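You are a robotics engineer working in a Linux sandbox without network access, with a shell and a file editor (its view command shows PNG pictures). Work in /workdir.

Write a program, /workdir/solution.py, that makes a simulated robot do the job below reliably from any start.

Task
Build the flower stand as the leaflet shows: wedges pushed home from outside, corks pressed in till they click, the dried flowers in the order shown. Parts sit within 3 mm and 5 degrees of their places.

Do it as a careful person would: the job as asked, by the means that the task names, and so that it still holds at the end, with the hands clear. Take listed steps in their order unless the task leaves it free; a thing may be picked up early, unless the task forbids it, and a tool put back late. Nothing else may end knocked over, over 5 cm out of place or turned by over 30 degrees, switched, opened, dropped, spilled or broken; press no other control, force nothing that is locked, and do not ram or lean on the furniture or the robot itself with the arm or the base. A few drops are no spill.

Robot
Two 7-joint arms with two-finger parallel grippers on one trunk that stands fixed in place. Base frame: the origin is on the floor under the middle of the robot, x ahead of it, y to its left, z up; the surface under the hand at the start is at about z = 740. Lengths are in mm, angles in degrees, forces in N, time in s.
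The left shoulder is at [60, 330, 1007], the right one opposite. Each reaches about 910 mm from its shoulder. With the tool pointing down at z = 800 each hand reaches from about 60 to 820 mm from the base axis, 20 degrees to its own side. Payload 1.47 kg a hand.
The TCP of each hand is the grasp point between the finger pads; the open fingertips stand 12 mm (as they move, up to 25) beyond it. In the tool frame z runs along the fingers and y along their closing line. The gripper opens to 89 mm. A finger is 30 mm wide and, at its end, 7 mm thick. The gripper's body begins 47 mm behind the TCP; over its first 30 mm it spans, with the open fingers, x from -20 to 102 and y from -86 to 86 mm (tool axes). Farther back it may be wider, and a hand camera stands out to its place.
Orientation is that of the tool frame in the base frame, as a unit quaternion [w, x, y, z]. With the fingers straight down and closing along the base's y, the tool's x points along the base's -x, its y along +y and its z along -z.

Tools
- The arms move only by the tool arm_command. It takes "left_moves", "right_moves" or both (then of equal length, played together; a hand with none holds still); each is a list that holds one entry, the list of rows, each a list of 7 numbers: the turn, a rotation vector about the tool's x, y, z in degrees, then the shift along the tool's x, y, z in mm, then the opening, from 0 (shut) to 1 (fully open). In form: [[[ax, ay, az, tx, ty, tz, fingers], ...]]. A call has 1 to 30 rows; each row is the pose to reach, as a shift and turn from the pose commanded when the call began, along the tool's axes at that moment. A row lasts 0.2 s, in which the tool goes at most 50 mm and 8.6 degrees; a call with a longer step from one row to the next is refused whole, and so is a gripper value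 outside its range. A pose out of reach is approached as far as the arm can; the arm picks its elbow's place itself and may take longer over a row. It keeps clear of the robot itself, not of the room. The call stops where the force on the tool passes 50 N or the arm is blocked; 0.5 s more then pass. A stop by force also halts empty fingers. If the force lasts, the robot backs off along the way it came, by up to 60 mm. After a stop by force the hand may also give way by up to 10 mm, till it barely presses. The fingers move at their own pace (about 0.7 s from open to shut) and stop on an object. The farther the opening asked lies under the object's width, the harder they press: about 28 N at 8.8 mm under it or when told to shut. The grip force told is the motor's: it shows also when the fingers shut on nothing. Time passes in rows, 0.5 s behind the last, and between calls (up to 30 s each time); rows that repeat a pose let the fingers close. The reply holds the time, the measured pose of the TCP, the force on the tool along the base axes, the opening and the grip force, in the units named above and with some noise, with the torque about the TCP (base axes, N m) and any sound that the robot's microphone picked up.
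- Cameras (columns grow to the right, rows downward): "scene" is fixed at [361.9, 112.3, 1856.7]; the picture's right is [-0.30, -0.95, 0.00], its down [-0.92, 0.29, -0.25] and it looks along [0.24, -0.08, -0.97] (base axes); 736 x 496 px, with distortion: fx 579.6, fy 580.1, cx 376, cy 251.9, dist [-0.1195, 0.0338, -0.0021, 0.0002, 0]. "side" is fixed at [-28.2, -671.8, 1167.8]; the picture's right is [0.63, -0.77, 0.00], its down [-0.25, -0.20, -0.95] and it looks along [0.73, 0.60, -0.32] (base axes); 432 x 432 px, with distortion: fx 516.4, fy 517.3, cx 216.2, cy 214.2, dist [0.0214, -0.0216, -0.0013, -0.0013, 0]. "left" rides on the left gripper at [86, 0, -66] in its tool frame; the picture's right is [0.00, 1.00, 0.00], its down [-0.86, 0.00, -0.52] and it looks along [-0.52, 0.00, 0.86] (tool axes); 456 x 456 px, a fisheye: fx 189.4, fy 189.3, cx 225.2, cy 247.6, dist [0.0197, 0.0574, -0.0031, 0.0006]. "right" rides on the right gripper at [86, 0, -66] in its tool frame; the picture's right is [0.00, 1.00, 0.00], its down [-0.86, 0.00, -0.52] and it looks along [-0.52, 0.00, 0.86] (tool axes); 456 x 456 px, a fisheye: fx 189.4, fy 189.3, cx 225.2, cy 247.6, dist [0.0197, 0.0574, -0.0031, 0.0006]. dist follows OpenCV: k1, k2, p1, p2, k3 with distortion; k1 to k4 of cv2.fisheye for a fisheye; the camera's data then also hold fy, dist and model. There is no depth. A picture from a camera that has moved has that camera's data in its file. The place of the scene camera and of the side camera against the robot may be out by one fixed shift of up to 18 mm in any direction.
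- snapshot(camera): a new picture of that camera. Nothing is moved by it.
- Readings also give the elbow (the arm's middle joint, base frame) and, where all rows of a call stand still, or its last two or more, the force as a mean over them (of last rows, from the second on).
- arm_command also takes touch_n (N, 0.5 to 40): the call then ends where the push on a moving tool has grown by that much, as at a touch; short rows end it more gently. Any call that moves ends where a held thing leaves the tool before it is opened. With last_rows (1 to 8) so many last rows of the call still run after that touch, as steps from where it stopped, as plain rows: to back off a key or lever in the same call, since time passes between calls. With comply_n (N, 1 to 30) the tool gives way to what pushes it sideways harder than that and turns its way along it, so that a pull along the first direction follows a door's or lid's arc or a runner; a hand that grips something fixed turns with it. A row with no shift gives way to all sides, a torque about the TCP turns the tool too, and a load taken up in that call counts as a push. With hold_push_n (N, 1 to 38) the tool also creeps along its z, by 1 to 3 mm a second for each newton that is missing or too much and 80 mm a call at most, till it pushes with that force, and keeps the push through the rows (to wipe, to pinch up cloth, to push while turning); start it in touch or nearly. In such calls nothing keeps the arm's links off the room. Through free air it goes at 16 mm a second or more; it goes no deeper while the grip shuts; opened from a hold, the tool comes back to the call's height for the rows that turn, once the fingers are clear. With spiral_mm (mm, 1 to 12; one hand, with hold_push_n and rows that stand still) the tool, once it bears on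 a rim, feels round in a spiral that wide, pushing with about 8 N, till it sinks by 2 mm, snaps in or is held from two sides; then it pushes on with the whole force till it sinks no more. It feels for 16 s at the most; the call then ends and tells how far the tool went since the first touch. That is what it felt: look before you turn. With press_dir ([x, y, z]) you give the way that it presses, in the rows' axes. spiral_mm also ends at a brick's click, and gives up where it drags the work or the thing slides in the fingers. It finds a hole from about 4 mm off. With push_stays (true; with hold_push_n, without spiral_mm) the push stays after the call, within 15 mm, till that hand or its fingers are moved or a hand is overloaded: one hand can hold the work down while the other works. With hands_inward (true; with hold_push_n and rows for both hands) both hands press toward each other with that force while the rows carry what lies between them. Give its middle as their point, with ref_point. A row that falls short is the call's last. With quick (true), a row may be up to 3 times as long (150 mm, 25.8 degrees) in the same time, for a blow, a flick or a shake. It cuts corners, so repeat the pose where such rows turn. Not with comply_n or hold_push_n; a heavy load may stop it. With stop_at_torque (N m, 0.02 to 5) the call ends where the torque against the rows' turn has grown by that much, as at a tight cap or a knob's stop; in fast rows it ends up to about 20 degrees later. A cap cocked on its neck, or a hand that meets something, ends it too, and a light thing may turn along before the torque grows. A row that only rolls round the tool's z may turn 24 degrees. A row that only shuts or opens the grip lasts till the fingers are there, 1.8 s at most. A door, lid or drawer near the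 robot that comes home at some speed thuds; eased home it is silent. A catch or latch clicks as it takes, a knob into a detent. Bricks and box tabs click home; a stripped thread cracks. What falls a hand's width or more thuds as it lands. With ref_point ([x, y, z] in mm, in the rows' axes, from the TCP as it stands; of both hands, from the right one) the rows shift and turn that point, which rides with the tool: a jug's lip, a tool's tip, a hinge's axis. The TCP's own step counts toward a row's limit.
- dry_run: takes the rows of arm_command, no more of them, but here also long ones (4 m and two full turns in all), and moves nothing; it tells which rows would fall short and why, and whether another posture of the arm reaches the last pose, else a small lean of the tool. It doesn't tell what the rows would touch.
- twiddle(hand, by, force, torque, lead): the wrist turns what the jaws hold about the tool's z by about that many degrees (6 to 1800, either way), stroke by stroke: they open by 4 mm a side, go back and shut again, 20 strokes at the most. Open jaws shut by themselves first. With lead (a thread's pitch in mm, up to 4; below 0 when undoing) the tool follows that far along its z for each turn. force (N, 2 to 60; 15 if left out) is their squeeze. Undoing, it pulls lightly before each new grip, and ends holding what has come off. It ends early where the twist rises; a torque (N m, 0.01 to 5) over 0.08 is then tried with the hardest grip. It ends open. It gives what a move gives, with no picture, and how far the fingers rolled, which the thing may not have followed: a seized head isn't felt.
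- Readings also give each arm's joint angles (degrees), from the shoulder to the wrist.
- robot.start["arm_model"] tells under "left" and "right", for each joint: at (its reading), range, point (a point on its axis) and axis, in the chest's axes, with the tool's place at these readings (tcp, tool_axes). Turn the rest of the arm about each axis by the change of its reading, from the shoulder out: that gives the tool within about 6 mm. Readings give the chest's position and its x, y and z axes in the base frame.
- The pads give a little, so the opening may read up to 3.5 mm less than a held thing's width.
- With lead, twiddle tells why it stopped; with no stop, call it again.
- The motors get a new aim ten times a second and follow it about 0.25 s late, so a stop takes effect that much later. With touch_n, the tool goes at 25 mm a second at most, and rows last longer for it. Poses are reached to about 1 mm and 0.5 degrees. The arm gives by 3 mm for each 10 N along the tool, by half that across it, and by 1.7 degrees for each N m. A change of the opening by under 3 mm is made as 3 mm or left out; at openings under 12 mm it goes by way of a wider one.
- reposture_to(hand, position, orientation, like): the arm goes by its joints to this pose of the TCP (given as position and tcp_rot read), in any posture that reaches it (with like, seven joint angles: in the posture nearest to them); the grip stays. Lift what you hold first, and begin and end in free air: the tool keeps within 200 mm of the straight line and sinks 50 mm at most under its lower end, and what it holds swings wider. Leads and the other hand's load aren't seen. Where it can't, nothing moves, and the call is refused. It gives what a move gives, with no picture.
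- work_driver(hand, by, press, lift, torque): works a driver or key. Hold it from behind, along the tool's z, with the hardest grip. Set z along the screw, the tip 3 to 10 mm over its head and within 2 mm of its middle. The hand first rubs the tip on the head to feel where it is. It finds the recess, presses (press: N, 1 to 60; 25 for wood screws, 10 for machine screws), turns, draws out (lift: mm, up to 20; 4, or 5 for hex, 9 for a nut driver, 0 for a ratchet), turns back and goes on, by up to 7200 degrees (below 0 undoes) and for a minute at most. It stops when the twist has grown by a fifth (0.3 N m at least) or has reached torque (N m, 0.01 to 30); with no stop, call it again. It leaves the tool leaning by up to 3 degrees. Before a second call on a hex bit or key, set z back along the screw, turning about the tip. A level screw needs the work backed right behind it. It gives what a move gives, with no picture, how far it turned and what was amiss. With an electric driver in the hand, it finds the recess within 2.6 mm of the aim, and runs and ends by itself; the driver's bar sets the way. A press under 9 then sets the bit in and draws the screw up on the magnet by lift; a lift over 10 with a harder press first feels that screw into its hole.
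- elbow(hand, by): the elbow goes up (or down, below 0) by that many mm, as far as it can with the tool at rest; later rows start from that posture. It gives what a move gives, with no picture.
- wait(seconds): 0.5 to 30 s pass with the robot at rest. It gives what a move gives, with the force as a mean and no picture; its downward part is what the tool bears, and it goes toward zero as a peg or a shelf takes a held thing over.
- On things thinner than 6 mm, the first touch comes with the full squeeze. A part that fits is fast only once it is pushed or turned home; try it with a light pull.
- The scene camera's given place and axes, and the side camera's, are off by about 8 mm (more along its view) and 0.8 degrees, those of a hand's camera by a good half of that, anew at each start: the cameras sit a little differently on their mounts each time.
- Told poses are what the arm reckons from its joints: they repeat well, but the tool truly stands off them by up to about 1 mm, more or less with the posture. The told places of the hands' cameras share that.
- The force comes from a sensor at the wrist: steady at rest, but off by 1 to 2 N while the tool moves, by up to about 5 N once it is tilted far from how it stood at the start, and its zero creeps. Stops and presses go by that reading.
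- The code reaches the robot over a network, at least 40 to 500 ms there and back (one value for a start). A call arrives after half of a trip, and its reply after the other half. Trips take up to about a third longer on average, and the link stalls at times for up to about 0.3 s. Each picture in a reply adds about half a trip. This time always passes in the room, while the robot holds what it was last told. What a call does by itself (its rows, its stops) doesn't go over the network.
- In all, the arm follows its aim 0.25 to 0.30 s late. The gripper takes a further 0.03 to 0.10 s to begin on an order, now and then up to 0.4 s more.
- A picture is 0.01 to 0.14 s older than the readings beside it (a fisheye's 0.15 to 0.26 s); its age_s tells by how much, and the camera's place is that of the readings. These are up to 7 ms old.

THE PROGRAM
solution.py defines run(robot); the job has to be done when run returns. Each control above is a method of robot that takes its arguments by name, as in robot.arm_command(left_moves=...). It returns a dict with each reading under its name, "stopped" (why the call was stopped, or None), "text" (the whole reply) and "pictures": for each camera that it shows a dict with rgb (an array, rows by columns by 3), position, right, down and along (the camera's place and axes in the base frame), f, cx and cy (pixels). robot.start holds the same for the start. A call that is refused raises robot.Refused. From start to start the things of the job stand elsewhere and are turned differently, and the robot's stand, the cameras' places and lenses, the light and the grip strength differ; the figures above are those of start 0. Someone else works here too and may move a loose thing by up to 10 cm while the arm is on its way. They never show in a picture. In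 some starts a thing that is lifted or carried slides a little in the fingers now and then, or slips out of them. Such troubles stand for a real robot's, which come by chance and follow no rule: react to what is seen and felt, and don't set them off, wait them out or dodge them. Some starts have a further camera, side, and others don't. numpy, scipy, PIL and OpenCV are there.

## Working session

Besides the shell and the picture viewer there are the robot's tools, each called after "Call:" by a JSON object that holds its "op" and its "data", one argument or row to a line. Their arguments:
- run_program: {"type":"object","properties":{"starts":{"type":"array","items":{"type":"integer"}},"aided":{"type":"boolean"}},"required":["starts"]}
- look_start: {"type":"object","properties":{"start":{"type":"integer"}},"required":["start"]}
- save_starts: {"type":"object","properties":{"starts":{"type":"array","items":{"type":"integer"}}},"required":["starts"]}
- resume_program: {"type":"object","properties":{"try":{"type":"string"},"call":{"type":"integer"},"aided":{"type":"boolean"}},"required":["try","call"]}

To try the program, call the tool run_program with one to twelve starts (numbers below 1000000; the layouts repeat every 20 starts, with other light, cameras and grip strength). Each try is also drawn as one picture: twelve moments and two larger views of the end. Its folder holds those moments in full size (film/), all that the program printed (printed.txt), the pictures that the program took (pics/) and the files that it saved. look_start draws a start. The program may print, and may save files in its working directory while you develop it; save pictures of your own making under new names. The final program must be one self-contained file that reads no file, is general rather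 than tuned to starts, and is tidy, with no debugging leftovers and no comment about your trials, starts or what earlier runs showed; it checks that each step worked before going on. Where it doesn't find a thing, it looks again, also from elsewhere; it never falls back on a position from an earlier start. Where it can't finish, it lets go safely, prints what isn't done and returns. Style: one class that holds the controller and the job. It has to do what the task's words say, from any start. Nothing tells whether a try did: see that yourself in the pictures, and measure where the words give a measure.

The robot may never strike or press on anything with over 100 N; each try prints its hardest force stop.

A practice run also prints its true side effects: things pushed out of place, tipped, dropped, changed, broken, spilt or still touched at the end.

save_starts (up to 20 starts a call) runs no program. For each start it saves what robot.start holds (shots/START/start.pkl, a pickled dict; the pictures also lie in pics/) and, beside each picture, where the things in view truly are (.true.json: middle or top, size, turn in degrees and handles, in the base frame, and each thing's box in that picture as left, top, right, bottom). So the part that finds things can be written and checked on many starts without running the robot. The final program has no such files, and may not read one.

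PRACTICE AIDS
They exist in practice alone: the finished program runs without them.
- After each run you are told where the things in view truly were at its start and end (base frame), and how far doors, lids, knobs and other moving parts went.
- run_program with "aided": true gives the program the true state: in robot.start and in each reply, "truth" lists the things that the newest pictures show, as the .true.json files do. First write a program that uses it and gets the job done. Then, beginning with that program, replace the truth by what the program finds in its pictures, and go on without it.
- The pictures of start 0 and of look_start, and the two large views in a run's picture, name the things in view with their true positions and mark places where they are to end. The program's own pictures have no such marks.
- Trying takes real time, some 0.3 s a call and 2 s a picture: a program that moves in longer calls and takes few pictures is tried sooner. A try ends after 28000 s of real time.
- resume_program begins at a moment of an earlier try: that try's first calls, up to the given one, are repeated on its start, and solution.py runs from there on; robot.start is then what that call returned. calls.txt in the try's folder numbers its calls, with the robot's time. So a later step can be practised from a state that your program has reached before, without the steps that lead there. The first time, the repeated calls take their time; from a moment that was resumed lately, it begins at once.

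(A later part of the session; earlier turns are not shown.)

```bash
cd /workdir && cat src/32_move.py src/55_plan.py
```

```text
    # ------------------------------------------------------------ moving

    def tool(self, hand):
        axes = Rotation.from_quat(np.roll(self.state[hand + '_tcp_rot'], -1)).as_matrix()
        return pose(self.state[hand + '_position'], axes)

    def joints(self, hand):
        return np.array(self.state[hand + '_joint angles'])

    def width(self, hand):
        return self.state[hand + '_grip_width']

    def command(self, control, **arguments):
        """Makes a call that moves the robot, and follows what the hand holds."""
        self.state = control(**arguments)
        self.after_call(control, arguments)  #DBG
        self.clicked |= any(sound in str(self.state.get('heard')) for sound in ('snap', 'click'))
        if self.load:
            hand, thing = self.load.hand, self.load.thing
            thing.pose = self.tool(hand) @ inverse(self.load.grasp.pose)
            if self.width(hand) < self.load.width - max(1.6, self.load.width / 4):
                self.load = None
                self.lose(thing)
                raise RuntimeError(f'the {thing.kind} slipped out of the fingers')

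    def go(self, hand, *goals, pace=44.0, **options):
        """Moves the tool straight from goal to goal, by so many mm a row; returns how far it ends from the last."""
        steps, last = [], self.tool(hand)
        for goal in goals:
            count = int(max(apart(last, goal) / pace, norm(turn_between(last, goal)) / 7.8)) + 1
            steps, last = steps + [blend(last, goal, (k + 1) / count) for k in range(count)], goal
        for some in np.array_split(steps, (len(steps) + 21) // 22):
            start = self.tool(hand)
            rows = [[*turn_between(start, step), *(inverse(start) @ step)[:3, 3], self.openings[hand] / WIDEST]
                    for step in some]
            self.command(self.robot.arm_command, **{hand + '_moves': [np.round(rows, 3).tolist()]}, **options)
            if self.state['stopped'] or apart(self.tool(hand), some[-1]) > 5:
                break
        return apart(self.tool(hand), last)

    def grip(self, hand, opening):
        self.openings[hand] = opening
        self.go(hand, self.tool(hand))

    def feel(self, hand, force, *goals):
        """Goes slowly from goal to goal till the tool meets something; returns how far it ends from the last."""
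        return self.go(hand, *goals, pace=5, touch_n=force)

    def push_down(self, hand, force, aside=np.zeros(3), **options):
        tool = self.tool(hand)
        self.go(hand, *[moved(tool, aside * share) for share in (0.4, 0.8, 1, 1)], hold_push_n=force,
                press_dir=(-tool[2, :3]).round(4).tolist(), **options)

    @staticmethod
    def relief(things):
        """Height maps of the table, the leaflet and these things; each has them wider by a further margin."""
        x = np.arange(MAP_SIZE[0]) + MAP_CORNER[0]
        ground = np.select([x < TABLE_EDGE - 10, x < LEAFLET + 35], [0, TABLE], TABLE + 1.7 * (x - LEAFLET))
        heights = np.repeat(ground, MAP_SIZE[1]).astype(np.float32)
        for thing in things:
            points = carry(thing.pose, thing.shape.cloud).astype(np.float32)
            np.maximum.at(heights, cells(points), points[:, 2])
        maps = [cv2.dilate(heights.reshape(MAP_SIZE), None)]
        for size in (5, 7, 13):
            maps.append(cv2.dilate(maps[-1], cv2.getStructuringElement(cv2.MORPH_ELLIPSE, (size, size))))
        return maps

    @staticmethod
    def headroom(heights, poses, cloud):
        """For each pose, how far the cloud stays above the height map."""
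        points = carry_all(np.asarray(poses, np.float32), cloud)
        return (points[..., 2] - heights.ravel()[cells(points)]).min(1)

    def arm_room(self, heights, hand, joints):
        """For each posture, how far the wrist and the forearm stay above the height map."""
        elbows, wrists = self.forward(hand, joints)[3][:, [3, 5], None].transpose(1, 0, 2, 3)
        points = np.concatenate([wrists + share * (elbows - wrists) + ARM_GIRTH for share in (0, 0.15, 0.3, 0.5)], 1)
        return (points[..., 2] - heights.ravel()[cells(points)]).min(1)

    def bulk(self, hand):
        """Points on the gripper and on what it holds, in the tool's frame."""
        cloud = gripper_cloud(round(max(self.width(hand), self.openings[hand])),
                              round(self.width(hand) if self.load else self.openings[hand]))
        if self.load and self.load.hand == hand:
            cloud = np.r_[cloud, carry(inverse(self.load.grasp.pose), self.load.thing.shape.cloud[::5])]
        return cloud.astype(np.float32)

    def obstacles(self):
        return self.known(self.load.thing) if self.load else self.known()

    def safe_height(self):
        """The height to keep above while things stand in unknown places."""
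        heights = [thing.shape.corners[:, 2].max() + 25 for thing in self.things if thing.pose is None]
        return TABLE + max(heights, default=0)

    def nearness(self, hand, joints):
        """For each posture of this arm, how far it is from the other arm."""
        bones = []
        for side, angles in ((hand, joints), (other_hand(hand), self.joints(other_hand(hand))[None])):
            frame, tcp, _, points = self.forward(side, angles)
            chain = np.stack([points[:, 3], points[:, 5], tcp - 200 * frame[..., 2], tcp, tcp + frame @ (95, 0, -60)], 1)
            bones.append(np.concatenate([chain[:, 1:] + share * (chain[:, :-1] - chain[:, 1:])
                                         for share in (0, 0.33, 0.67)], 1))
        return norm(bones[0][:, :, None] - bones[1][0]).min((1, 2))

    def ascent(self, hand, start, joints):
        """Poses and postures straight above this one; higher up they draw in where the arm is too short."""
        inward = unit((self.shoulder(hand) - start[:3, 3]) * (1, 1, 0))
        poses, postures, pulls = [start], [joints], np.array([0, 8, 16, 28])
        for step in range(12):
            options = [moved(poses[-1], 25 * Z + pull * inward) for pull in pulls[:4 if step > 1 else 1]]
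            found, strain = self.postures(hand, options, postures[-1])
            best = np.argmin(strain + 0.1 * pulls[:len(options)])
            if np.isinf(strain[best]) or poses[-1][2, 3] > 1150:
                break
            poses, postures = poses + [options[best]], postures + [found[best]]
        return np.array(poses), np.array(postures)

    def travel(self, hand, goal, like=None):
        """Takes the hand to a pose in free air: up, across as low as is clear, and down."""
        (joints,), (strain,) = self.postures(hand, [goal], like)
        if np.isinf(strain):
            raise RuntimeError('a pose is out of reach')
        (ups, leaving), (downs, coming) = self.ascent(hand, self.tool(hand), self.joints(hand)), self.ascent(hand, goal, joints)
        heights, cloud = self.relief(self.obstacles())[-1], self.bulk(hand)
        lowest = [carry_all(poses, cloud)[..., 2].min(1) for poses in (ups, downs)]
        for level in self.safe_height() + np.arange(0, 400, 15):
            up, down = (min(np.searchsorted(low, level), len(low) - 1) for low in lowest)
            postures = np.linspace(leaving[up], coming[down], 41)
            across = self.tool_poses(hand, postures)
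            across[:, :3, 3] += np.linspace((ups[up] - across[0])[:3, 3], (downs[down] - across[-1])[:3, 3], 41)
            if self.headroom(heights, across, cloud).min() > 15 and self.arm_room(heights, hand, postures).min() > 5:
                break
        else:
            raise RuntimeError('there is no clear way')
        if self.nearness(hand, np.r_[postures, coming[:down]]).min() < ARMS_APART and goal is not AT_EASE[hand]:
            self.travel(other_hand(hand), AT_EASE[other_hand(hand)])
        way_up, way_down = thin_out(ups[:up + 1]), thin_out(downs[down::-1])
        change = np.abs(coming[down] - leaving[up])
        plain = postures[:, 5].min() > 15 and change[2] < 25 and change[4] < 70 and abs(joints[6]) < 160
        if not plain or self.go(hand, *way_up, ups[up], *thin_out(across), downs[down], *way_down, goal) > 4:
            if plain and self.state['stopped'] and 'force' in self.state['stopped']:
                raise RuntimeError('the hand met something on its way')
            if self.tool(hand)[2, 3] < ups[up][2, 3] - 5 and not plain:
                self.go(hand, *way_up)
            self.command(self.robot.reposture_to, hand=hand, position=downs[down][:3, 3].tolist(),
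                         orientation=np.roll(Rotation.from_matrix(downs[down][:3, :3]).as_quat(), 1).tolist(),
                         like=coming[down].tolist())
            if apart(self.tool(hand), downs[down]) > 5 or down and self.go(hand, *way_down, goal) > 4:
                raise RuntimeError('the hand did not get there')

    # ------------------------------------------------------------ planning

    def shoulder(self, hand):
        return self.arms[hand].points[0]

    def reach_costs(self, hand, tools, heights, *ways):
        """The strain of each tool pose and of the poses on the ways from it; infinite where the arm can't do them."""
        costs = np.full(len(tools), np.inf)
        near = np.flatnonzero(norm(tools[:, :3, 3] - 170 * tools[:, :3, 2] - self.shoulder(hand)) < 735)
        if len(near):
            joints, strain = self.postures(hand, tools[near])
            strain += 0.004 * np.abs(joints - self.joints(hand)).sum(1)
            costs[near] = np.where(self.arm_room(heights, hand, joints) > 8, strain, np.inf)
            for way in ways:
                fine = costs[near] < np.inf
                near, joints = near[fine], joints[fine]
                if len(near):
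                    costs[near] += 0.3 * self.postures(hand, way[near], joints)[1]
        return costs

    def hold_costs(self, places, options, maps, away, seated=False):
        """What it costs to hold a thing, by place, hand, grasp and symmetry; places holds the symmetries of each.

        The hand has to come and go both along its own axis and by the shift away, which is in the thing's frame at
        a seat and else in the base frame.
        """
        shorts = [pose(unit(away) * (grasp.short or 0) * seated) for grasp in options]
        tools = places[:, None] @ np.array([short @ grasp.pose for short, grasp in zip(shorts, options)])[:, None]
        lifts = np.broadcast_to(places[:, None, :, :3, :3] @ away if seated else away, tools.shape[:3] + (3,))
        lean, roll = np.degrees(np.arccos(np.clip(-tools[..., 2, 2], -1, 1))), np.degrees(np.abs(tools[..., 2, 1]))
        room = np.full(lean.shape, np.inf)
        for k, grasp in enumerate(options):
            cloud = gripper_cloud(grasp.opening, grasp.width, STAND_OFF)
            left = (lean[:, k] < 93) & (roll[:, k] < 25) & (grasp.short is not None or not seated)
            for heights, cost in zip(maps, (8, 3, 1, 0)):
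                if left.any():
                    left[left] = self.headroom(heights, tools[:, k][left], cloud) > 0.8
                    room[:, k][left] = cost * (0.4 if seated else 1) + grasp.cost / 2
        costs, clear = np.full((2, *room.shape), np.inf), room < np.inf
        lifted = tools[clear]
        lifted[:, :3, 3] += lifts[clear]
        for cost, hand in zip(costs, HANDS):
            cost[clear] = self.reach_costs(hand, tools[clear], maps[-1], lifted, tools[clear] @ shift(z=-STAND_OFF))
        noise = self.random.exponential(0.01 + min(self.setbacks, 3), (2, 1, len(options), 1))
        return np.moveaxis(costs + room + (lean / 70) ** 2 + (roll / 7) ** 2 + noise, 0, 1)

    def best_hold(self, places, options, maps):
        """The hand, the grasp and the one of the places that suit best."""
        costs = self.hold_costs(places[None], options, maps, 30 * Z)[0]
        if costs.min() == np.inf:
            raise RuntimeError('no hand gets at it')
        hand, grasp, place = np.unravel_index(costs.argmin(), costs.shape)
        return HANDS[hand], options[grasp], place

    def free_table(self, things, lowest=TABLE):
        """A flat map of how far each point is from these things, the leaflet, and ground under the lowest height."""
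        heights = self.relief(things)[0]
        free = ((lowest <= heights) & (heights <= TABLE)).astype(np.uint8)
        return cv2.distanceTransform(free, cv2.DIST_L2, 5).ravel()

    def parking_places(self, thing, count):
        """Random poses in which the thing may be put down on the bare table, many of them at its front edge."""
        model, random = thing.shape, self.random
        spots = random.uniform((430, -450, 0), (780, 450, 0), (30 * count, 3))
        spots[::2, 0] = random.uniform(432, 445, 15 * count)
        ways = np.array(STEPS[thing.kind].parked)[random.integers(len(STEPS[thing.kind].parked), size=len(spots))]
        places = motions(spots, np.outer(random.uniform(0, 360, len(spots)), Z)) @ ways @ pose(-model.middle)
        corners = carry_all(places, model.corners)
        places[:, 2, 3] += TABLE - corners[..., 2].min(1)
        return places[self.free_table(self.known(thing))[cells(corners)].min(1) > 20][:count]

    def plan(self, thing, seats, parks=0):
        """The first move on the cheapest way of a thing to one of the seats, over the table if that helps.

        It tells the hand and the grasp, the thing's pose as it is to be taken, and where it goes: to a seat, turned
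        by a symmetry, or to a place on the table. Without seats, it goes to the table.
        """
        model, step, maps = thing.shape, STEPS[thing.kind], self.relief(self.known(thing))
        options = GRASPS[thing.kind] + ([self.load.grasp] if self.load else [])
        spin = heading(thing.pose[2]) if len(model.symmetries) > 2 and not self.load else 0
        poses = thing.pose @ turn(Z, spin) @ model.symmetries
        if self.load:
            source = np.full((2, len(options), 1), np.inf)
            source[HANDS.index(self.load.hand), -1] = 0
        else:
            source = self.hold_costs(poses[None], options, maps, 60 * Z)[0]
        goals = np.array([self.seat_pose(thing.kind, seat) @ model.symmetries for seat in seats]).reshape(-1, len(poses), 4, 4)
        moves = [(self.hold_costs(goals, options, maps, step.entry, True), np.zeros(len(seats)))] * bool(seats)
        if parks and source.min() < np.inf:
            places = self.parking_places(thing, parks)[:, None] @ model.symmetries[::1 + len(poses) // 12]
            costs = self.hold_costs(places, options, maps, 40 * Z)
            own = costs[:, :, :len(GRASPS[thing.kind])].min(3).reshape(len(places), -1)
            onward = np.zeros(len(places))
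            if seats:
                onward = DETOUR + (own + moves[0][0][:, :, :len(GRASPS[thing.kind])].min((0, 3)).ravel()).min(1)
                onward = np.minimum(onward, DETOUR + (own + (own + onward[:, None]).min(0)).min(1))
            moves.append((costs, onward))
        totals = [costs + source.min(2)[..., None] + onward[:, None, None, None] for costs, onward in moves]
        which = int(np.argmin([total.min() for total in totals]))
        place, hand, grasp, symmetry = np.unravel_index(totals[which].argmin(), totals[which].shape)
        move = Record(cost=totals[which].min(), thing=thing, hand=HANDS[hand], grasp=options[grasp], seat=None,
                      pose=poses[source[hand, grasp].argmin()])
        if seats and which == 0:
            move.seat, move.symmetry = seats[place], model.symmetries[symmetry]
        else:
            move.place = places[place, symmetry]
        return move

    def vantages(self, hands, point, count, leans=(0, 25), backs=(55, 80, 115, 160, 210), beside=None):
        """A hand and poses of its tool from which it sees the point closely and from different sides."""
        rows = np.array([(yaw, lean, back) for yaw in range(0, 360, 20) for lean in leans for back in backs])
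        tools = np.array([tool_pose(point, yaw, lean) @ shift(-20, 0, -back) for yaw, lean, back in rows])
        rays = carry_all(tools, np.array([[86, 0, -66]]))[:, 0] - point
        heights, cloud = self.relief(self.obstacles())[-1], gripper_cloud(WIDEST, WIDEST)
        clear = self.headroom(np.maximum(heights, self.safe_height() - 20), tools, cloud) > 20
        hidden = self.depth(point, unit(rays), [*self.obstacles(), *(beside or [])], 2.0) < norm(rays)
        choices = []
        for hand in hands:
            costs = rows[:, 2] / 25 + 6 * hidden + self.reach_costs(hand, tools, heights) + self.random.random(len(rows))
            joints = self.postures(hand, tools)[0]
            costs[~clear | bool(beside) & (self.nearness(hand, joints) < ARMS_APART + 30)] = np.inf
            chosen, total = [], 0
            for _ in range(count):
                chosen, total = chosen + [costs.argmin()], total + costs.min()
                costs = costs + 25 * np.maximum(0, unit(rays) @ unit(rays[chosen[-1]]) - 0.6)
            chosen.sort(key=lambda k: joints[k, 6] * -np.sign(self.joints(hand)[6]))
            choices.append((total, hand, tools[chosen]))
        total, hand, tools = min(choices, key=lambda choice: choice[0])
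        if total == np.inf:
            raise RuntimeError('no camera gets a view')
        return hand, tools

    def site_costs(self, sites, free):
        """How unhandy it is to build with the plinth at each of the poses."""
        parts, rails = (min(HANDS, key=lambda hand: norm(self.shoulder(hand) - self.middle(self.of_kind(kind)[0])))
                        if self.of_kind(kind)[0].pose is not None else side
                        for kind, side in (('parts tray', 'right'), ('dark rail', 'left')))
        row = carry_all(sites, np.array([(x, ROW_Y, 0) for x in (-135, 0, 135)]))
        reaches = np.c_[norm((row - self.shoulder(parts))[..., :2]) - 640, norm((row[:, 1] - self.shoulder(rails))[:, :2]) - 650]
        facing = dot(sites[:, :2, 1], unit((row[:, 1] - self.shoulder(parts) * (1, 0.5, 0))[:, :2]))
        tall = self.free_table([thing for thing in self.known(*self.stand()) if thing.kind in FLOWERS], 0)
        return ((np.maximum(reaches, 0) / 30) ** 2).sum(1) + 8 * (1 - facing) \
            + (np.maximum(0, 130 - tall[cells(row)].min(1)) / 30) ** 2 \
            + np.maximum(0, 30 - free[cells(carry_all(sites, self.plinth.shape.corners))].min(1)) / 12

    def plan_drag(self, post):
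        """A hand, its grasp of the post and the plinth's way to a handier place; None if there is none."""
        shares, start = np.linspace(0, 1, 19)[:, None], self.plinth.pose
        free, outline = self.free_table(self.known(*self.stand())), surface([block(244, 100, 0, 0)], 12)
        outline = outline[(np.abs(outline[:, :2]) > (121, 49)).any(1)].astype(np.float32)
        begin = np.array([*start[:2, 3], heading(start[:, 0])])
        ends = self.random.uniform((465, -220, begin[2] - 215), (700, 220, begin[2] + 215), (20000, 3))
        costs = self.site_costs(self.planar(ends), free) + np.abs(ends - begin) @ (0.002, 0.002, 0.003)
        fits = free[cells(carry_all(self.planar(ends), outline))].min(1) > 10
        useful = np.flatnonzero(fits & (costs < self.site_costs(start[None], free)[0] - 1))
        chosen = np.repeat(useful[np.argsort(costs[useful])][:1500], 4)
        middles = (begin + ends[chosen]) / 2 + self.random.normal(size=(len(chosen), 3)) * (70, 70, 40) * (np.arange(len(chosen)) % 4)[:, None] / 2
        ways = (1 - shares) ** 2 * begin + 2 * shares * (1 - shares) * middles[:, None] + shares ** 2 * ends[chosen, None]
        ways = self.planar(ways.reshape(-1, 3)).reshape(-1, len(shares), 4, 4)
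        room = np.array([free[cells(carry_all(way, outline))].min(1) for way in ways.astype(np.float32)]).reshape(-1, len(shares))
        ways = ways[(room >= np.minimum(8, room[:, :1] - 0.5 + 40 * shares.T)).all(1)]
        heights = self.relief(self.known(*self.stand()))[-1]
        grips = STEPS['post'].seats[post.seat] @ np.array([grasp.pose for grasp in DRAGS])
        for way in ways[np.unique(np.geomspace(1, max(1, len(ways)), 25).astype(int)) - 1] if len(ways) else []:
            tools, choices = way[::3] @ grips[:, None], []
            for hand in HANDS:
                joints, strain = self.postures(hand, tools.reshape(-1, 4, 4))
                leaps = np.abs(np.diff(joints.reshape(len(DRAGS), -1, 7), axis=1)).max((1, 2))
                strain = np.where(leaps < 80, strain.reshape(len(DRAGS), -1).max(1), np.inf)
                choices += [(cost, hand, grasp) for cost, grasp, poses in zip(strain, DRAGS, tools) if cost < 10
                            and self.headroom(heights, poses, gripper_cloud(grasp.opening, grasp.width, STAND_OFF)).min() > 5]
            if choices:
                return *min(choices, key=lambda choice: choice[0])[1:], way
        return None

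    @staticmethod
    def planar(rows):
        """Poses on the table from rows of x, y and yaw."""
        return motions(np.c_[rows[:, :2], np.full(len(rows), TABLE)], np.outer(rows[:, 2], Z))
```

```bash
cd /workdir && cat src/52_track.py src/60_job.py
```

```text
    def lose(self, thing):
        thing.last, thing.pose, thing.seat, thing.clear = self.middle(thing), None, None, False

    def look(self, hand):
        picture = self.robot.snapshot(camera=hand)['pictures'][hand]
        return self.take_view(hand, picture)

    def look_from(self, hand, tool):
        self.travel(hand, tool)
        return self.look(hand)

    def survey(self):
        """Looks over the whole table with both hands for all that is lost, each time from other places."""
        if self.surveys == 5:
            raise LookupError(', '.join(thing.kind for thing in self.things if thing.pose is None) + ' not found')
        self.surveys += 1
        views = [self.take_view(hand, picture) for hand, picture in self.state.get('pictures', {}).items()
                 if hand in HANDS]
        for hand, side in zip(HANDS, (1, -1)):
            self.openings[hand] = WIDEST
            for offset in SURVEY_ROUND * (1, side, 1) + (self.surveys > 1) * self.random.uniform(-50, 50, (5, 3)) * (1, 1, 0):
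                tool = tool_pose(SURVEYED[hand] + offset, heading(-offset), 6) @ shift(-86, 0, 66)
                if self.postures(hand, [tool])[1][0] < np.inf:
                    views.append(self.look_from(hand, tool))
        self.keep('survey', views)  #DBG
        if self.plinth.pose is None and not self.stand()[1:]:
            self.calibrate(views)
        self.recheck(views)
        self.find_lost(views, np.zeros(3), np.inf)
        self.note_seats()
        self.report('survey', self.things)  #DBG

    def recheck(self, views):
        """Loses those things that the views show not to be where they were."""
        for thing in self.obstacles():
            if not among(thing, self.stand()) and self.fill(thing, views) < -0.2:
                self.log('gone', thing.kind, self.fill(thing, views))  #DBG
                self.lose(thing)

    def inspect(self, place):
        """Looks closely at a place, from three sides, for the things that are lost."""
        place = np.minimum(place, (np.inf, np.inf, max(TABLE, self.relief(self.obstacles())[-1].ravel()[cells(place)]) + 30))
        hand, tools = self.vantages(HANDS, place, 3)
        views = [self.look_from(hand, tool) for tool in tools]
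        self.keep('inspect', views, place=place)  #DBG
        self.recheck(views)
        lost = [thing for thing in self.things if thing.pose is None]
        self.find_lost(views, place, 140, [thing.kind for thing in lost if thing.last is not None])
        for thing in lost:
            thing.clear = thing.pose is not None and norm(self.middle(thing) - place) < 60
            if thing.pose is not None or thing.last is not None and norm((thing.last - place)[:2]) < 60:
                thing.last = None
        self.note_seats()
        self.report('inspect', lost)  #DBG

    def confirm(self, thing, view):
        """Fits a thing anew just before it is taken, and makes sure that it still is where it was."""
        before, others = thing.pose, self.known(thing)
        if thing.level:
            free = freedom([thing], pose(self.middle(thing)), (2.5, 2.5, 0.3), (0.03, 0.03, 3))
        elif thing.kind in FLOWERS:
            free = freedom([thing], thing.pose @ shift(z=25), 0.7, (1, 1, 0.1))
        else:
            free = freedom([thing], pose(self.middle(thing)), 1, 1)
        self.keep('confirm', [view], thing=thing)  #DBG
        self.cover(view, others)
        self.rate(thing, [view], free, STAGES if thing.shape.colour != 'slate' else FINE_STAGES, others)
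        self.log('confirm', thing.kind, 'edges %.2f fill %.2f moved %.1f' % (thing.edges, thing.fill, apart(before, thing.pose)))  #DBG
        self.report('confirm', [thing])  #DBG
        if thing.edges < 0.25 or thing.fill < 0 or norm(carry(before, thing.shape.middle) - self.middle(thing)) > 4:
            self.lose(thing)
            self.recheck([view])
            raise RuntimeError(f'the {thing.kind} is not where it was')

    # ------------------------------------------------------------ keeping track of the stand

    def nominal(self, kind, seat, short=0.0):
        """The pose of a part in its seat, or so far short of it, by the plinth alone."""
        return self.plinth.pose @ STEPS[kind].seats[seat] @ pose(short * unit(STEPS[kind].entry))

    def holder(self, kind, seat):
        """The part of the stand that takes a part in this seat."""
        return min([thing for thing in self.stand() if thing.kind == STEPS[kind].into] or [self.plinth],
                   key=lambda thing: apart(thing.pose, self.nominal(kind, seat)))

    def seat_pose(self, kind, seat, short=0.0):
        """The pose of a part in its seat, or so far short of it, by the part that takes it."""
        holder = self.holder(kind, seat)
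        off = pose() if holder is self.plinth else holder.pose @ inverse(self.nominal(holder.kind, holder.seat))
        return off @ self.nominal(kind, seat, short)

    def free_seats(self, kind):
        return [seat for seat in range(len(STEPS[kind].seats)) if all(thing.seat != seat for thing in self.of_kind(kind))]

    def note_seats(self):
        """Counts those things to the stand that were found in a seat."""
        for thing in self.obstacles():
            if thing.kind in STEPS and thing.seat is None and self.plinth.pose is not None:
                for seat in self.free_seats(thing.kind):
                    off = inverse(self.nominal(thing.kind, seat)) @ thing.pose
                    slack = 9 if thing.kind == 'wedge' or thing.kind in FLOWERS else 2.5
                    if norm(carry(off, thing.shape.middle) - thing.shape.middle) < slack and off[2, 2] > 0.99:
                        thing.seat, thing.pose = seat, self.nominal(thing.kind, seat)

    def fit_stand(self, place, views, stages):
        """Fits the stand to the views from this pose of the plinth; returns the edge samples."""
        parts = self.stand()
        self.plinth.pose = pose((*place[:2, 3], TABLE)) @ turn(Z, heading(place[:, 0]))
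        for thing in parts[1:]:
            thing.pose = self.nominal(thing.kind, thing.seat, 7 * (thing.kind == 'wedge' and not thing.home))
        freedoms = [freedom(parts, self.plinth.pose, (4, 4, 0.5), (0.15, 0.15, 3))]
        freedoms += [freedom([thing], thing.pose, *STEPS[thing.kind].slack) for thing in parts[1:]]
        freedoms += [freedom([view], None, 0.7, 0.15) for view in views[1:]]
        if self.load:
            thing, pads = self.load.thing, self.tool(self.load.hand) @ shift(z=15)
            thing.pose = self.tool(self.load.hand) @ inverse(self.load.grasp.pose)
            spreads = ((1.5, 0.4, 1.5), (0.4, 2, 0.4)) if stages is FINE_STAGES else ((4, 0.4, 4), (0.4, 8, 0.4))
            parts, freedoms = parts + [thing], freedoms + [freedom([thing], pads, *spreads)]
        return self.fit(parts, views, freedoms, stages, self.known(*parts))

    def search_stand(self, views):
        """The pose of the plinth, some way from where it was, in which the whole stand best matches the views."""
        parts, poses = self.stand()[:7], self.plinth.pose[None]
        for view in views:
            self.cover(view, [])
        for size, count in ((70, 1500), (25, 100), (10, 50), (4, 50)):
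            steps = size * self.random.normal(size=(count * len(poses), 3))
            poses = np.repeat(poses, count, 0) @ motions(steps * (1, 1, 0), steps * (0, 0, 0.4))
            gains = sum(self.silhouette(thing.shape, poses @ inverse(self.plinth.pose) @ thing.pose, views, 2)[0]
                        for thing in parts)
            poses = poses[np.argsort(-gains)[:6]]
        return poses[0]

    def sight(self, views, *guesses):
        """Finds the stand, and what a hand holds, precisely; the first view's camera counts as true."""
        self.keep('sight', views, guesses=guesses)  #DBG
        things = self.stand() + ([self.load.thing] if self.load else [])
        before, fits = [thing.pose for thing in things], []
        tries = [(before[0], WIDE_STAGES), *[(place, FINE_STAGES) for place in (before[0], *guesses)], (None, WIDE_STAGES)]
        for place, stages in tries:
            if place is not None or max(fit.score for fit in fits) < 0.4:
                samples = self.fit_stand(self.search_stand(views) if place is None else place, views, stages)
                fits.append(Record(score=self.agreement(samples, things) + 0.01 * (stages is FINE_STAGES),
                                   poses=[thing.pose for thing in things], samples=samples))
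                for thing, place in zip(things, before):
                    thing.pose = place
        best = max(fits, key=lambda fit: fit.score)
        self.log('sight', ' '.join('%.2f' % fit.score for fit in fits), 'moved %.1f' % apart(before[0], best.poses[0]), ' '.join('%s %.2f' % (thing.kind[:4], self.agreement(best.samples, [thing])) for thing in things))  #DBG
        if best.score < 0.25:
            raise RuntimeError('the stand is not to be made out')
        for thing, place in zip(things, best.poses):
            thing.pose, thing.edges = place, self.agreement(best.samples, [thing])
        if self.load:
            self.load.grasp.pose = inverse(self.load.thing.pose) @ self.tool(self.load.hand)
        self.report('sight', [things[0], things[-1]])  #DBG

    def check_seated(self, things, views):
        """Makes sure that these parts are to be seen in their seats."""
        self.sight(views)
        self.log('check', ' '.join('%s %.2f/%.2f' % (thing.kind[:4], thing.edges, self.fill(thing, views)) for thing in things))  #DBG
        missing = [thing for thing in things if self.fill(thing, views) < -0.1]
        for thing in missing:
            self.lose(thing)
        if missing:
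            raise RuntimeError(f'the {missing[0].kind} is not in its seat')

    # ------------------------------------------------------------ taking and putting

    def close_on(self, hand, grasp, goal):
        """Goes from the stand-off to a grasp and shuts the fingers; returns whether they hold that width."""
        if self.feel(hand, 3, goal @ shift(z=-40), goal) < 2.5 or self.feel(hand, 4, goal) < 2.5:
            self.grip(hand, 0)
            if abs(self.width(hand) - grasp.width) < min(2.5, grasp.width / 2):
                return True
        self.let_go(hand, grasp.opening)
        return False

    def let_go(self, hand, opening):
        self.load, self.openings[hand], tool = None, opening, self.tool(hand)
        self.go(hand, tool, tool, tool @ shift(z=-STAND_OFF), pace=16)

    def pick(self, move):
        thing, hand, grasp = move.thing, move.hand, move.grasp
        thing.pose, self.openings[hand] = move.pose, grasp.opening
        self.confirm(thing, self.look_from(hand, thing.pose @ grasp.pose @ shift(z=-STAND_OFF)))
        goal = thing.pose @ grasp.pose
        if not self.close_on(hand, grasp, goal):
            self.lose(thing)
            raise RuntimeError(f'the fingers missed the {thing.kind}')
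        off = (inverse(goal) @ self.tool(hand))[:3, 3] * (1, 0, 1)
        self.load = Record(thing=thing, hand=hand, width=self.width(hand),
                           grasp=Record(**{**vars(grasp), 'pose': grasp.pose @ pose(off)}))
        thing.home = False
        self.go(hand, moved(self.tool(hand), 45 * Z), pace=12)

    def park(self, move):
        """Puts the load down on the table, to be taken in another way."""
        thing, hand, grasp = self.load.thing, self.load.hand, self.load.grasp
        goal = move.place @ grasp.pose
        self.travel(hand, moved(goal, 25 * Z))
        self.feel(hand, 3, moved(goal, -5 * Z))
        self.let_go(hand, grasp.opening)
        self.lose(thing)

    def aim(self, move, short, aside=0.0):
        """The tool's pose with the load so far short of its seat."""
        return self.seat_pose(move.thing.kind, move.seat, short) @ shift(y=aside) @ move.symmetry @ self.load.grasp.pose

    def line_up(self, move):
        """Looks and corrects till the load hangs before its seat."""
        hand, start = move.hand, norm(STEPS[move.thing.kind].entry)
        for _ in range(4):
            self.sight([self.look(hand), *self.second_view(move)])
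            if apart(self.tool(hand), self.aim(move, start)) < 2.5:
                return
            if apart(self.tool(hand), self.aim(move, start)) > 12:
                raise RuntimeError('the stand or the load has moved')
            self.go(hand, self.aim(move, start))

    def second_view(self, move):
        """The hand that holds a flower hides its foot, so the other hand looks at that if it can."""
        if move.thing.kind not in FLOWERS:
            return []
        hand, gripper = other_hand(move.hand), Record(pose=self.tool(move.hand), shape=gripper_shape(3))
        try:
            _, (tool,) = self.vantages([hand], carry(move.thing.pose, 15 * Z), 1, (20, 40), (80, 115, 160), [gripper])
        except RuntimeError:
            return []
        view = self.look_from(hand, tool)
        return [view]

    def lower_in(self, move):
        """Lowers the load into its seat; where it stays on the rim, it is lined up anew and then feels round."""
        hand, short, start = move.hand, move.grasp.short, norm(STEPS[move.thing.kind].entry)
        flower = move.thing.kind in FLOWERS
        for attempt in range(3):
            self.line_up(move)
            goal = self.aim(move, short - (0 if short else 3))
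            left = self.feel(hand, 3 if flower else 5, self.aim(move, start), goal)
            if left > 6 and not flower:
                left = self.feel(hand, 7, goal)
            if left > 7.5 and attempt and not flower:
                self.push_down(hand, 7, spiral_mm=3)
                self.go(hand, moved(self.tool(hand), 3.5 * Z))
                left = self.tool(hand)[2, 3] - goal[2, 3]
            self.log('lowered', move.thing.kind, 'left %.1f' % left)  #DBG
            if left < 7.5:
                return
            self.go(hand, moved(self.tool(hand), (start - short - left) * Z + 3 * Z), pace=15)
        raise RuntimeError(f'the {move.thing.kind} does not go in')

    def slide_in(self, move):
        """Slides a wedge into its post. The stand yields before a wedge that misses, so it is the camera that tells."""
        hand, wedge = move.hand, move.thing
        for aside in (0, 0.7, -0.7, 1.4, -1.4):
            self.line_up(move)
            self.feel(hand, 4, self.aim(move, 28, aside), self.aim(move, 17, aside))
            way = self.seat_pose('wedge', move.seat)[:3, 0]
            self.sight([self.look(hand)], moved(self.plinth.pose, -7 * way))
            out = (wedge.pose - self.seat_pose('wedge', move.seat))[:3, 3] @ way
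            self.log('wedge out %.1f' % out, aside)  #DBG
            if out < 21:
                self.feel(hand, 4, moved(self.tool(hand), (move.grasp.short - out) * (way + Z / 16)))
                return
            self.go(hand, moved(self.tool(hand), (28 - out) * way), pace=10)
        raise RuntimeError('the wedge does not go in')

    def seat(self, move):
        """Puts the load in its seat, lets go of it and makes sure that it stays there."""
        thing, hand = move.thing, move.hand
        self.travel(hand, self.aim(move, norm(STEPS[thing.kind].entry)))
        (self.slide_in if thing.kind == 'wedge' else self.lower_in)(move)
        self.load, thing.seat, opening = None, move.seat, move.grasp.opening
        if thing.kind in FLOWERS:
            *steps, opening = np.linspace(12, 2 * thing.shape.corners[:, 0].max() + 5, 4)
            for step in steps:
                self.grip(hand, step)
        self.let_go(hand, opening)
        self.check_seated([thing], [self.look(hand)])

    # ------------------------------------------------------------ the steps

    def drag(self, post):
        """Slides the plinth, by a post that stands in it, to where both hands can work on it."""
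        plan = self.plan_drag(post)
        if plan:
            hand, grasp, way = plan
            grip, self.openings[hand] = STEPS['post'].seats[post.seat] @ grasp.pose, grasp.opening
            self.log('drag', hand, way[0][:2, 3].round(), round(heading(way[0][:, 0])), way[-1][:2, 3].round(), round(heading(way[-1][:, 0])))  #DBG
            self.sight([self.look_from(hand, self.plinth.pose @ grip @ shift(z=-STAND_OFF))])
            if apart(self.plinth.pose, way[0]) > 5 or not self.close_on(hand, grasp, self.plinth.pose @ grip):
                raise RuntimeError('the fingers missed the post')
            start = self.tool(hand)
            self.go(hand, *[moved(place @ grip, (start - place @ grip)[2, 3] * Z) for place in way[1:]], pace=25)
            for thing in self.stand():
                thing.pose = self.tool(hand) @ inverse(start) @ thing.pose
            self.let_go(hand, grasp.opening)
            self.check_seated([post], [self.look(hand)])
        post.home = True

    def work_on(self, thing, options, *left_out):
        """Brings a hand over a seated part; returns it with its grasp and the pose at which it does its work."""
        symmetries = thing.shape.symmetries
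        hand, grasp, k = self.best_hold(self.seat_pose(thing.kind, thing.seat) @ symmetries, options,
                                        self.relief(self.known(thing, *left_out)))
        self.openings[hand], grip = grasp.opening, symmetries[k] @ grasp.pose
        goal = self.seat_pose(thing.kind, thing.seat) @ grip
        self.check_seated([thing], [self.look_from(hand, goal @ shift(z=-40))])
        if apart(goal, self.seat_pose(thing.kind, thing.seat) @ grip) > 12:
            raise RuntimeError('the stand has moved')
        return hand, grasp, self.seat_pose(thing.kind, thing.seat) @ grip

    def pinch(self, wedge):
        """Pushes a wedge home, with one finger on its head and the other behind the post."""
        hand, grasp, goal = self.work_on(wedge, PINCHES, self.holder('wedge', wedge.seat))
        if self.feel(hand, 4, goal @ shift(z=-25), goal) < 2.5:
            self.grip(hand, 0)
        width = self.width(hand)
        self.let_go(hand, grasp.opening)
        self.log('pinched', width)  #DBG
        if width < 27:
            self.lose(wedge)
        if not 27 <= width < 31.5:
            raise RuntimeError('the wedge is not home')
        wedge.home = True
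        self.check_seated([wedge], [self.look(hand)])

    def press(self, cork):
        """Presses a cork in, ever harder, till it clicks. The arm bends outward under the push, and aims against that."""
        hand, _, goal = self.work_on(cork, PRESSES)
        self.clicked, last = False, 0
        if self.feel(hand, 3, moved(goal, 15 * Z), moved(goal, -4 * Z)) < 8:
            inward = unit((self.shoulder(hand) - goal[:3, 3]) * (1, 1, 0))
            for force in (16, 27, 38):
                if not self.clicked:
                    self.push_down(hand, force, 0.15 * (force - last) * inward)
                    last = force
            if not self.clicked:
                self.go(hand, moved(self.tool(hand), -4 * Z), moved(self.tool(hand), -4 * Z), pace=1)
        self.go(hand, moved(self.tool(hand), 0.5 * last * Z), moved(self.tool(hand), (30 + 0.5 * last) * Z), pace=10)
        self.log('pressed', last, self.clicked)  #DBG
        if not self.clicked:
            raise RuntimeError('the cork did not click')
        cork.home = True

    def fetch(self, kind):
        """Brings a part of that kind to a seat, or a stage nearer to it."""
        things = [self.load.thing] if self.load else [thing for thing in self.of_kind(kind) if thing.seat is None]
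        for thing in things:
            if thing.pose is not None and not (self.load or thing.clear or self.plainly_seen(thing)):
                place = self.middle(thing)
                for other in things:
                    if other.pose is not None and norm(self.middle(other) - place) < 40:
                        self.lose(other)
                return
        things = [thing for thing in things if thing.pose is not None]
        if not things:
            return self.survey()
        for parks in (0, 250):
            moves = [self.plan(thing, self.free_seats(kind), parks) for thing in things]
            move = min(moves, key=lambda move: move.cost + 8 * move.pose[2, 2])
            if move.cost < DETOUR + 4:
                break
        self.log('PLAN', kind, move.hand, 'seat', move.seat, 'cost %.1f' % move.cost, 'grasp', [g is move.grasp for g in GRASPS[kind] + [move.grasp]].index(True), self.middle(move.thing).round(), 'park %s' % move.place[:3, 3].round() if move.seat is None else '')  #DBG
        if move.cost == np.inf:
            for thing in things:
                thing.clear = False
            raise RuntimeError(f'no way was found to bring the {kind} to its seat')
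        if not self.load:
            self.pick(move)
        (self.park if move.seat is None else self.seat)(move)

    @staticmethod
    def plainly_seen(thing):
        """Whether a look from afar will do: it does for what stands upright and is not tiny."""
        return thing.kind != 'wedge' and thing.pose[2, 2] > 0.99 and (thing.level or thing.kind in FLOWERS)

    def open_step(self):
        """The kind of part that the leaflet asks for next, and the seated part of it that isn't yet home."""
        for kind in STEPS:
            loose = [thing for thing in self.of_kind(kind) if thing.seat is not None and not thing.home
                     and kind in ('post', 'wedge', 'cork')]
            if loose or self.free_seats(kind):
                return kind, (loose or [None])[0]
        return None, None

    def next_step(self):
        """Does what is next to do; returns whether the stand is done."""
        lost = [thing for thing in self.things if thing.pose is None and thing.last is not None]
        kind, loose = self.open_step()
        if self.load:
            self.fetch(self.load.thing.kind)
        elif lost:
            self.inspect(lost[0].last)
        elif self.plinth.pose is None:
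            self.survey()
        elif loose:
            {'post': self.drag, 'wedge': self.pinch, 'cork': self.press}[kind](loose)
        elif kind:
            self.fetch(kind)
        else:
            hand, tools = self.vantages(HANDS, carry(self.plinth.pose, (0, -15, 90)), 2, (25, 45), (115, 160, 210))
            self.check_seated(self.stand()[1:], [self.look_from(hand, tool) for tool in tools])
            return True
        return False

    def withdraw(self):
        """Puts down what a hand still holds, and takes both hands clear."""
        for hand in HANDS * 2:
            try:
                if self.load:
                    move = self.plan(self.load.thing, [], 250)
                    self.park(move) if move.cost < np.inf else self.set_down()
                if apart(self.tool(hand), AT_EASE[hand]) > 20:
                    self.travel(hand, AT_EASE[hand])
            except (RuntimeError, self.robot.Refused) as trouble:
                print('While withdrawing:', trouble)

    def set_down(self):
        hand = self.load.hand
        self.feel(hand, 3, moved(self.tool(hand), (TABLE - self.tool(hand)[2, 3]) * Z))
        self.let_go(hand, self.load.grasp.opening)

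    def build(self):
        done, trouble = False, 'too many steps'
        for _ in range(250):
            try:
                done = self.next_step()
            except (RuntimeError, self.robot.Refused) as setback:
                self.setbacks, trouble = self.setbacks + 1, setback
                self.log('SETBACK', setback)  #DBG
            except LookupError as missing:
                self.setbacks, trouble = np.inf, missing
            if done or self.setbacks > 25:
                break
        self.setbacks = 0
        self.withdraw()
        if done:
            print('The flower stand is built.')
        else:
            left = [kind for kind in STEPS if self.free_seats(kind) or kind == self.open_step()[0]]
            print(f'Not done: {", ".join(left) or "the last check"} ({trouble}).')
```

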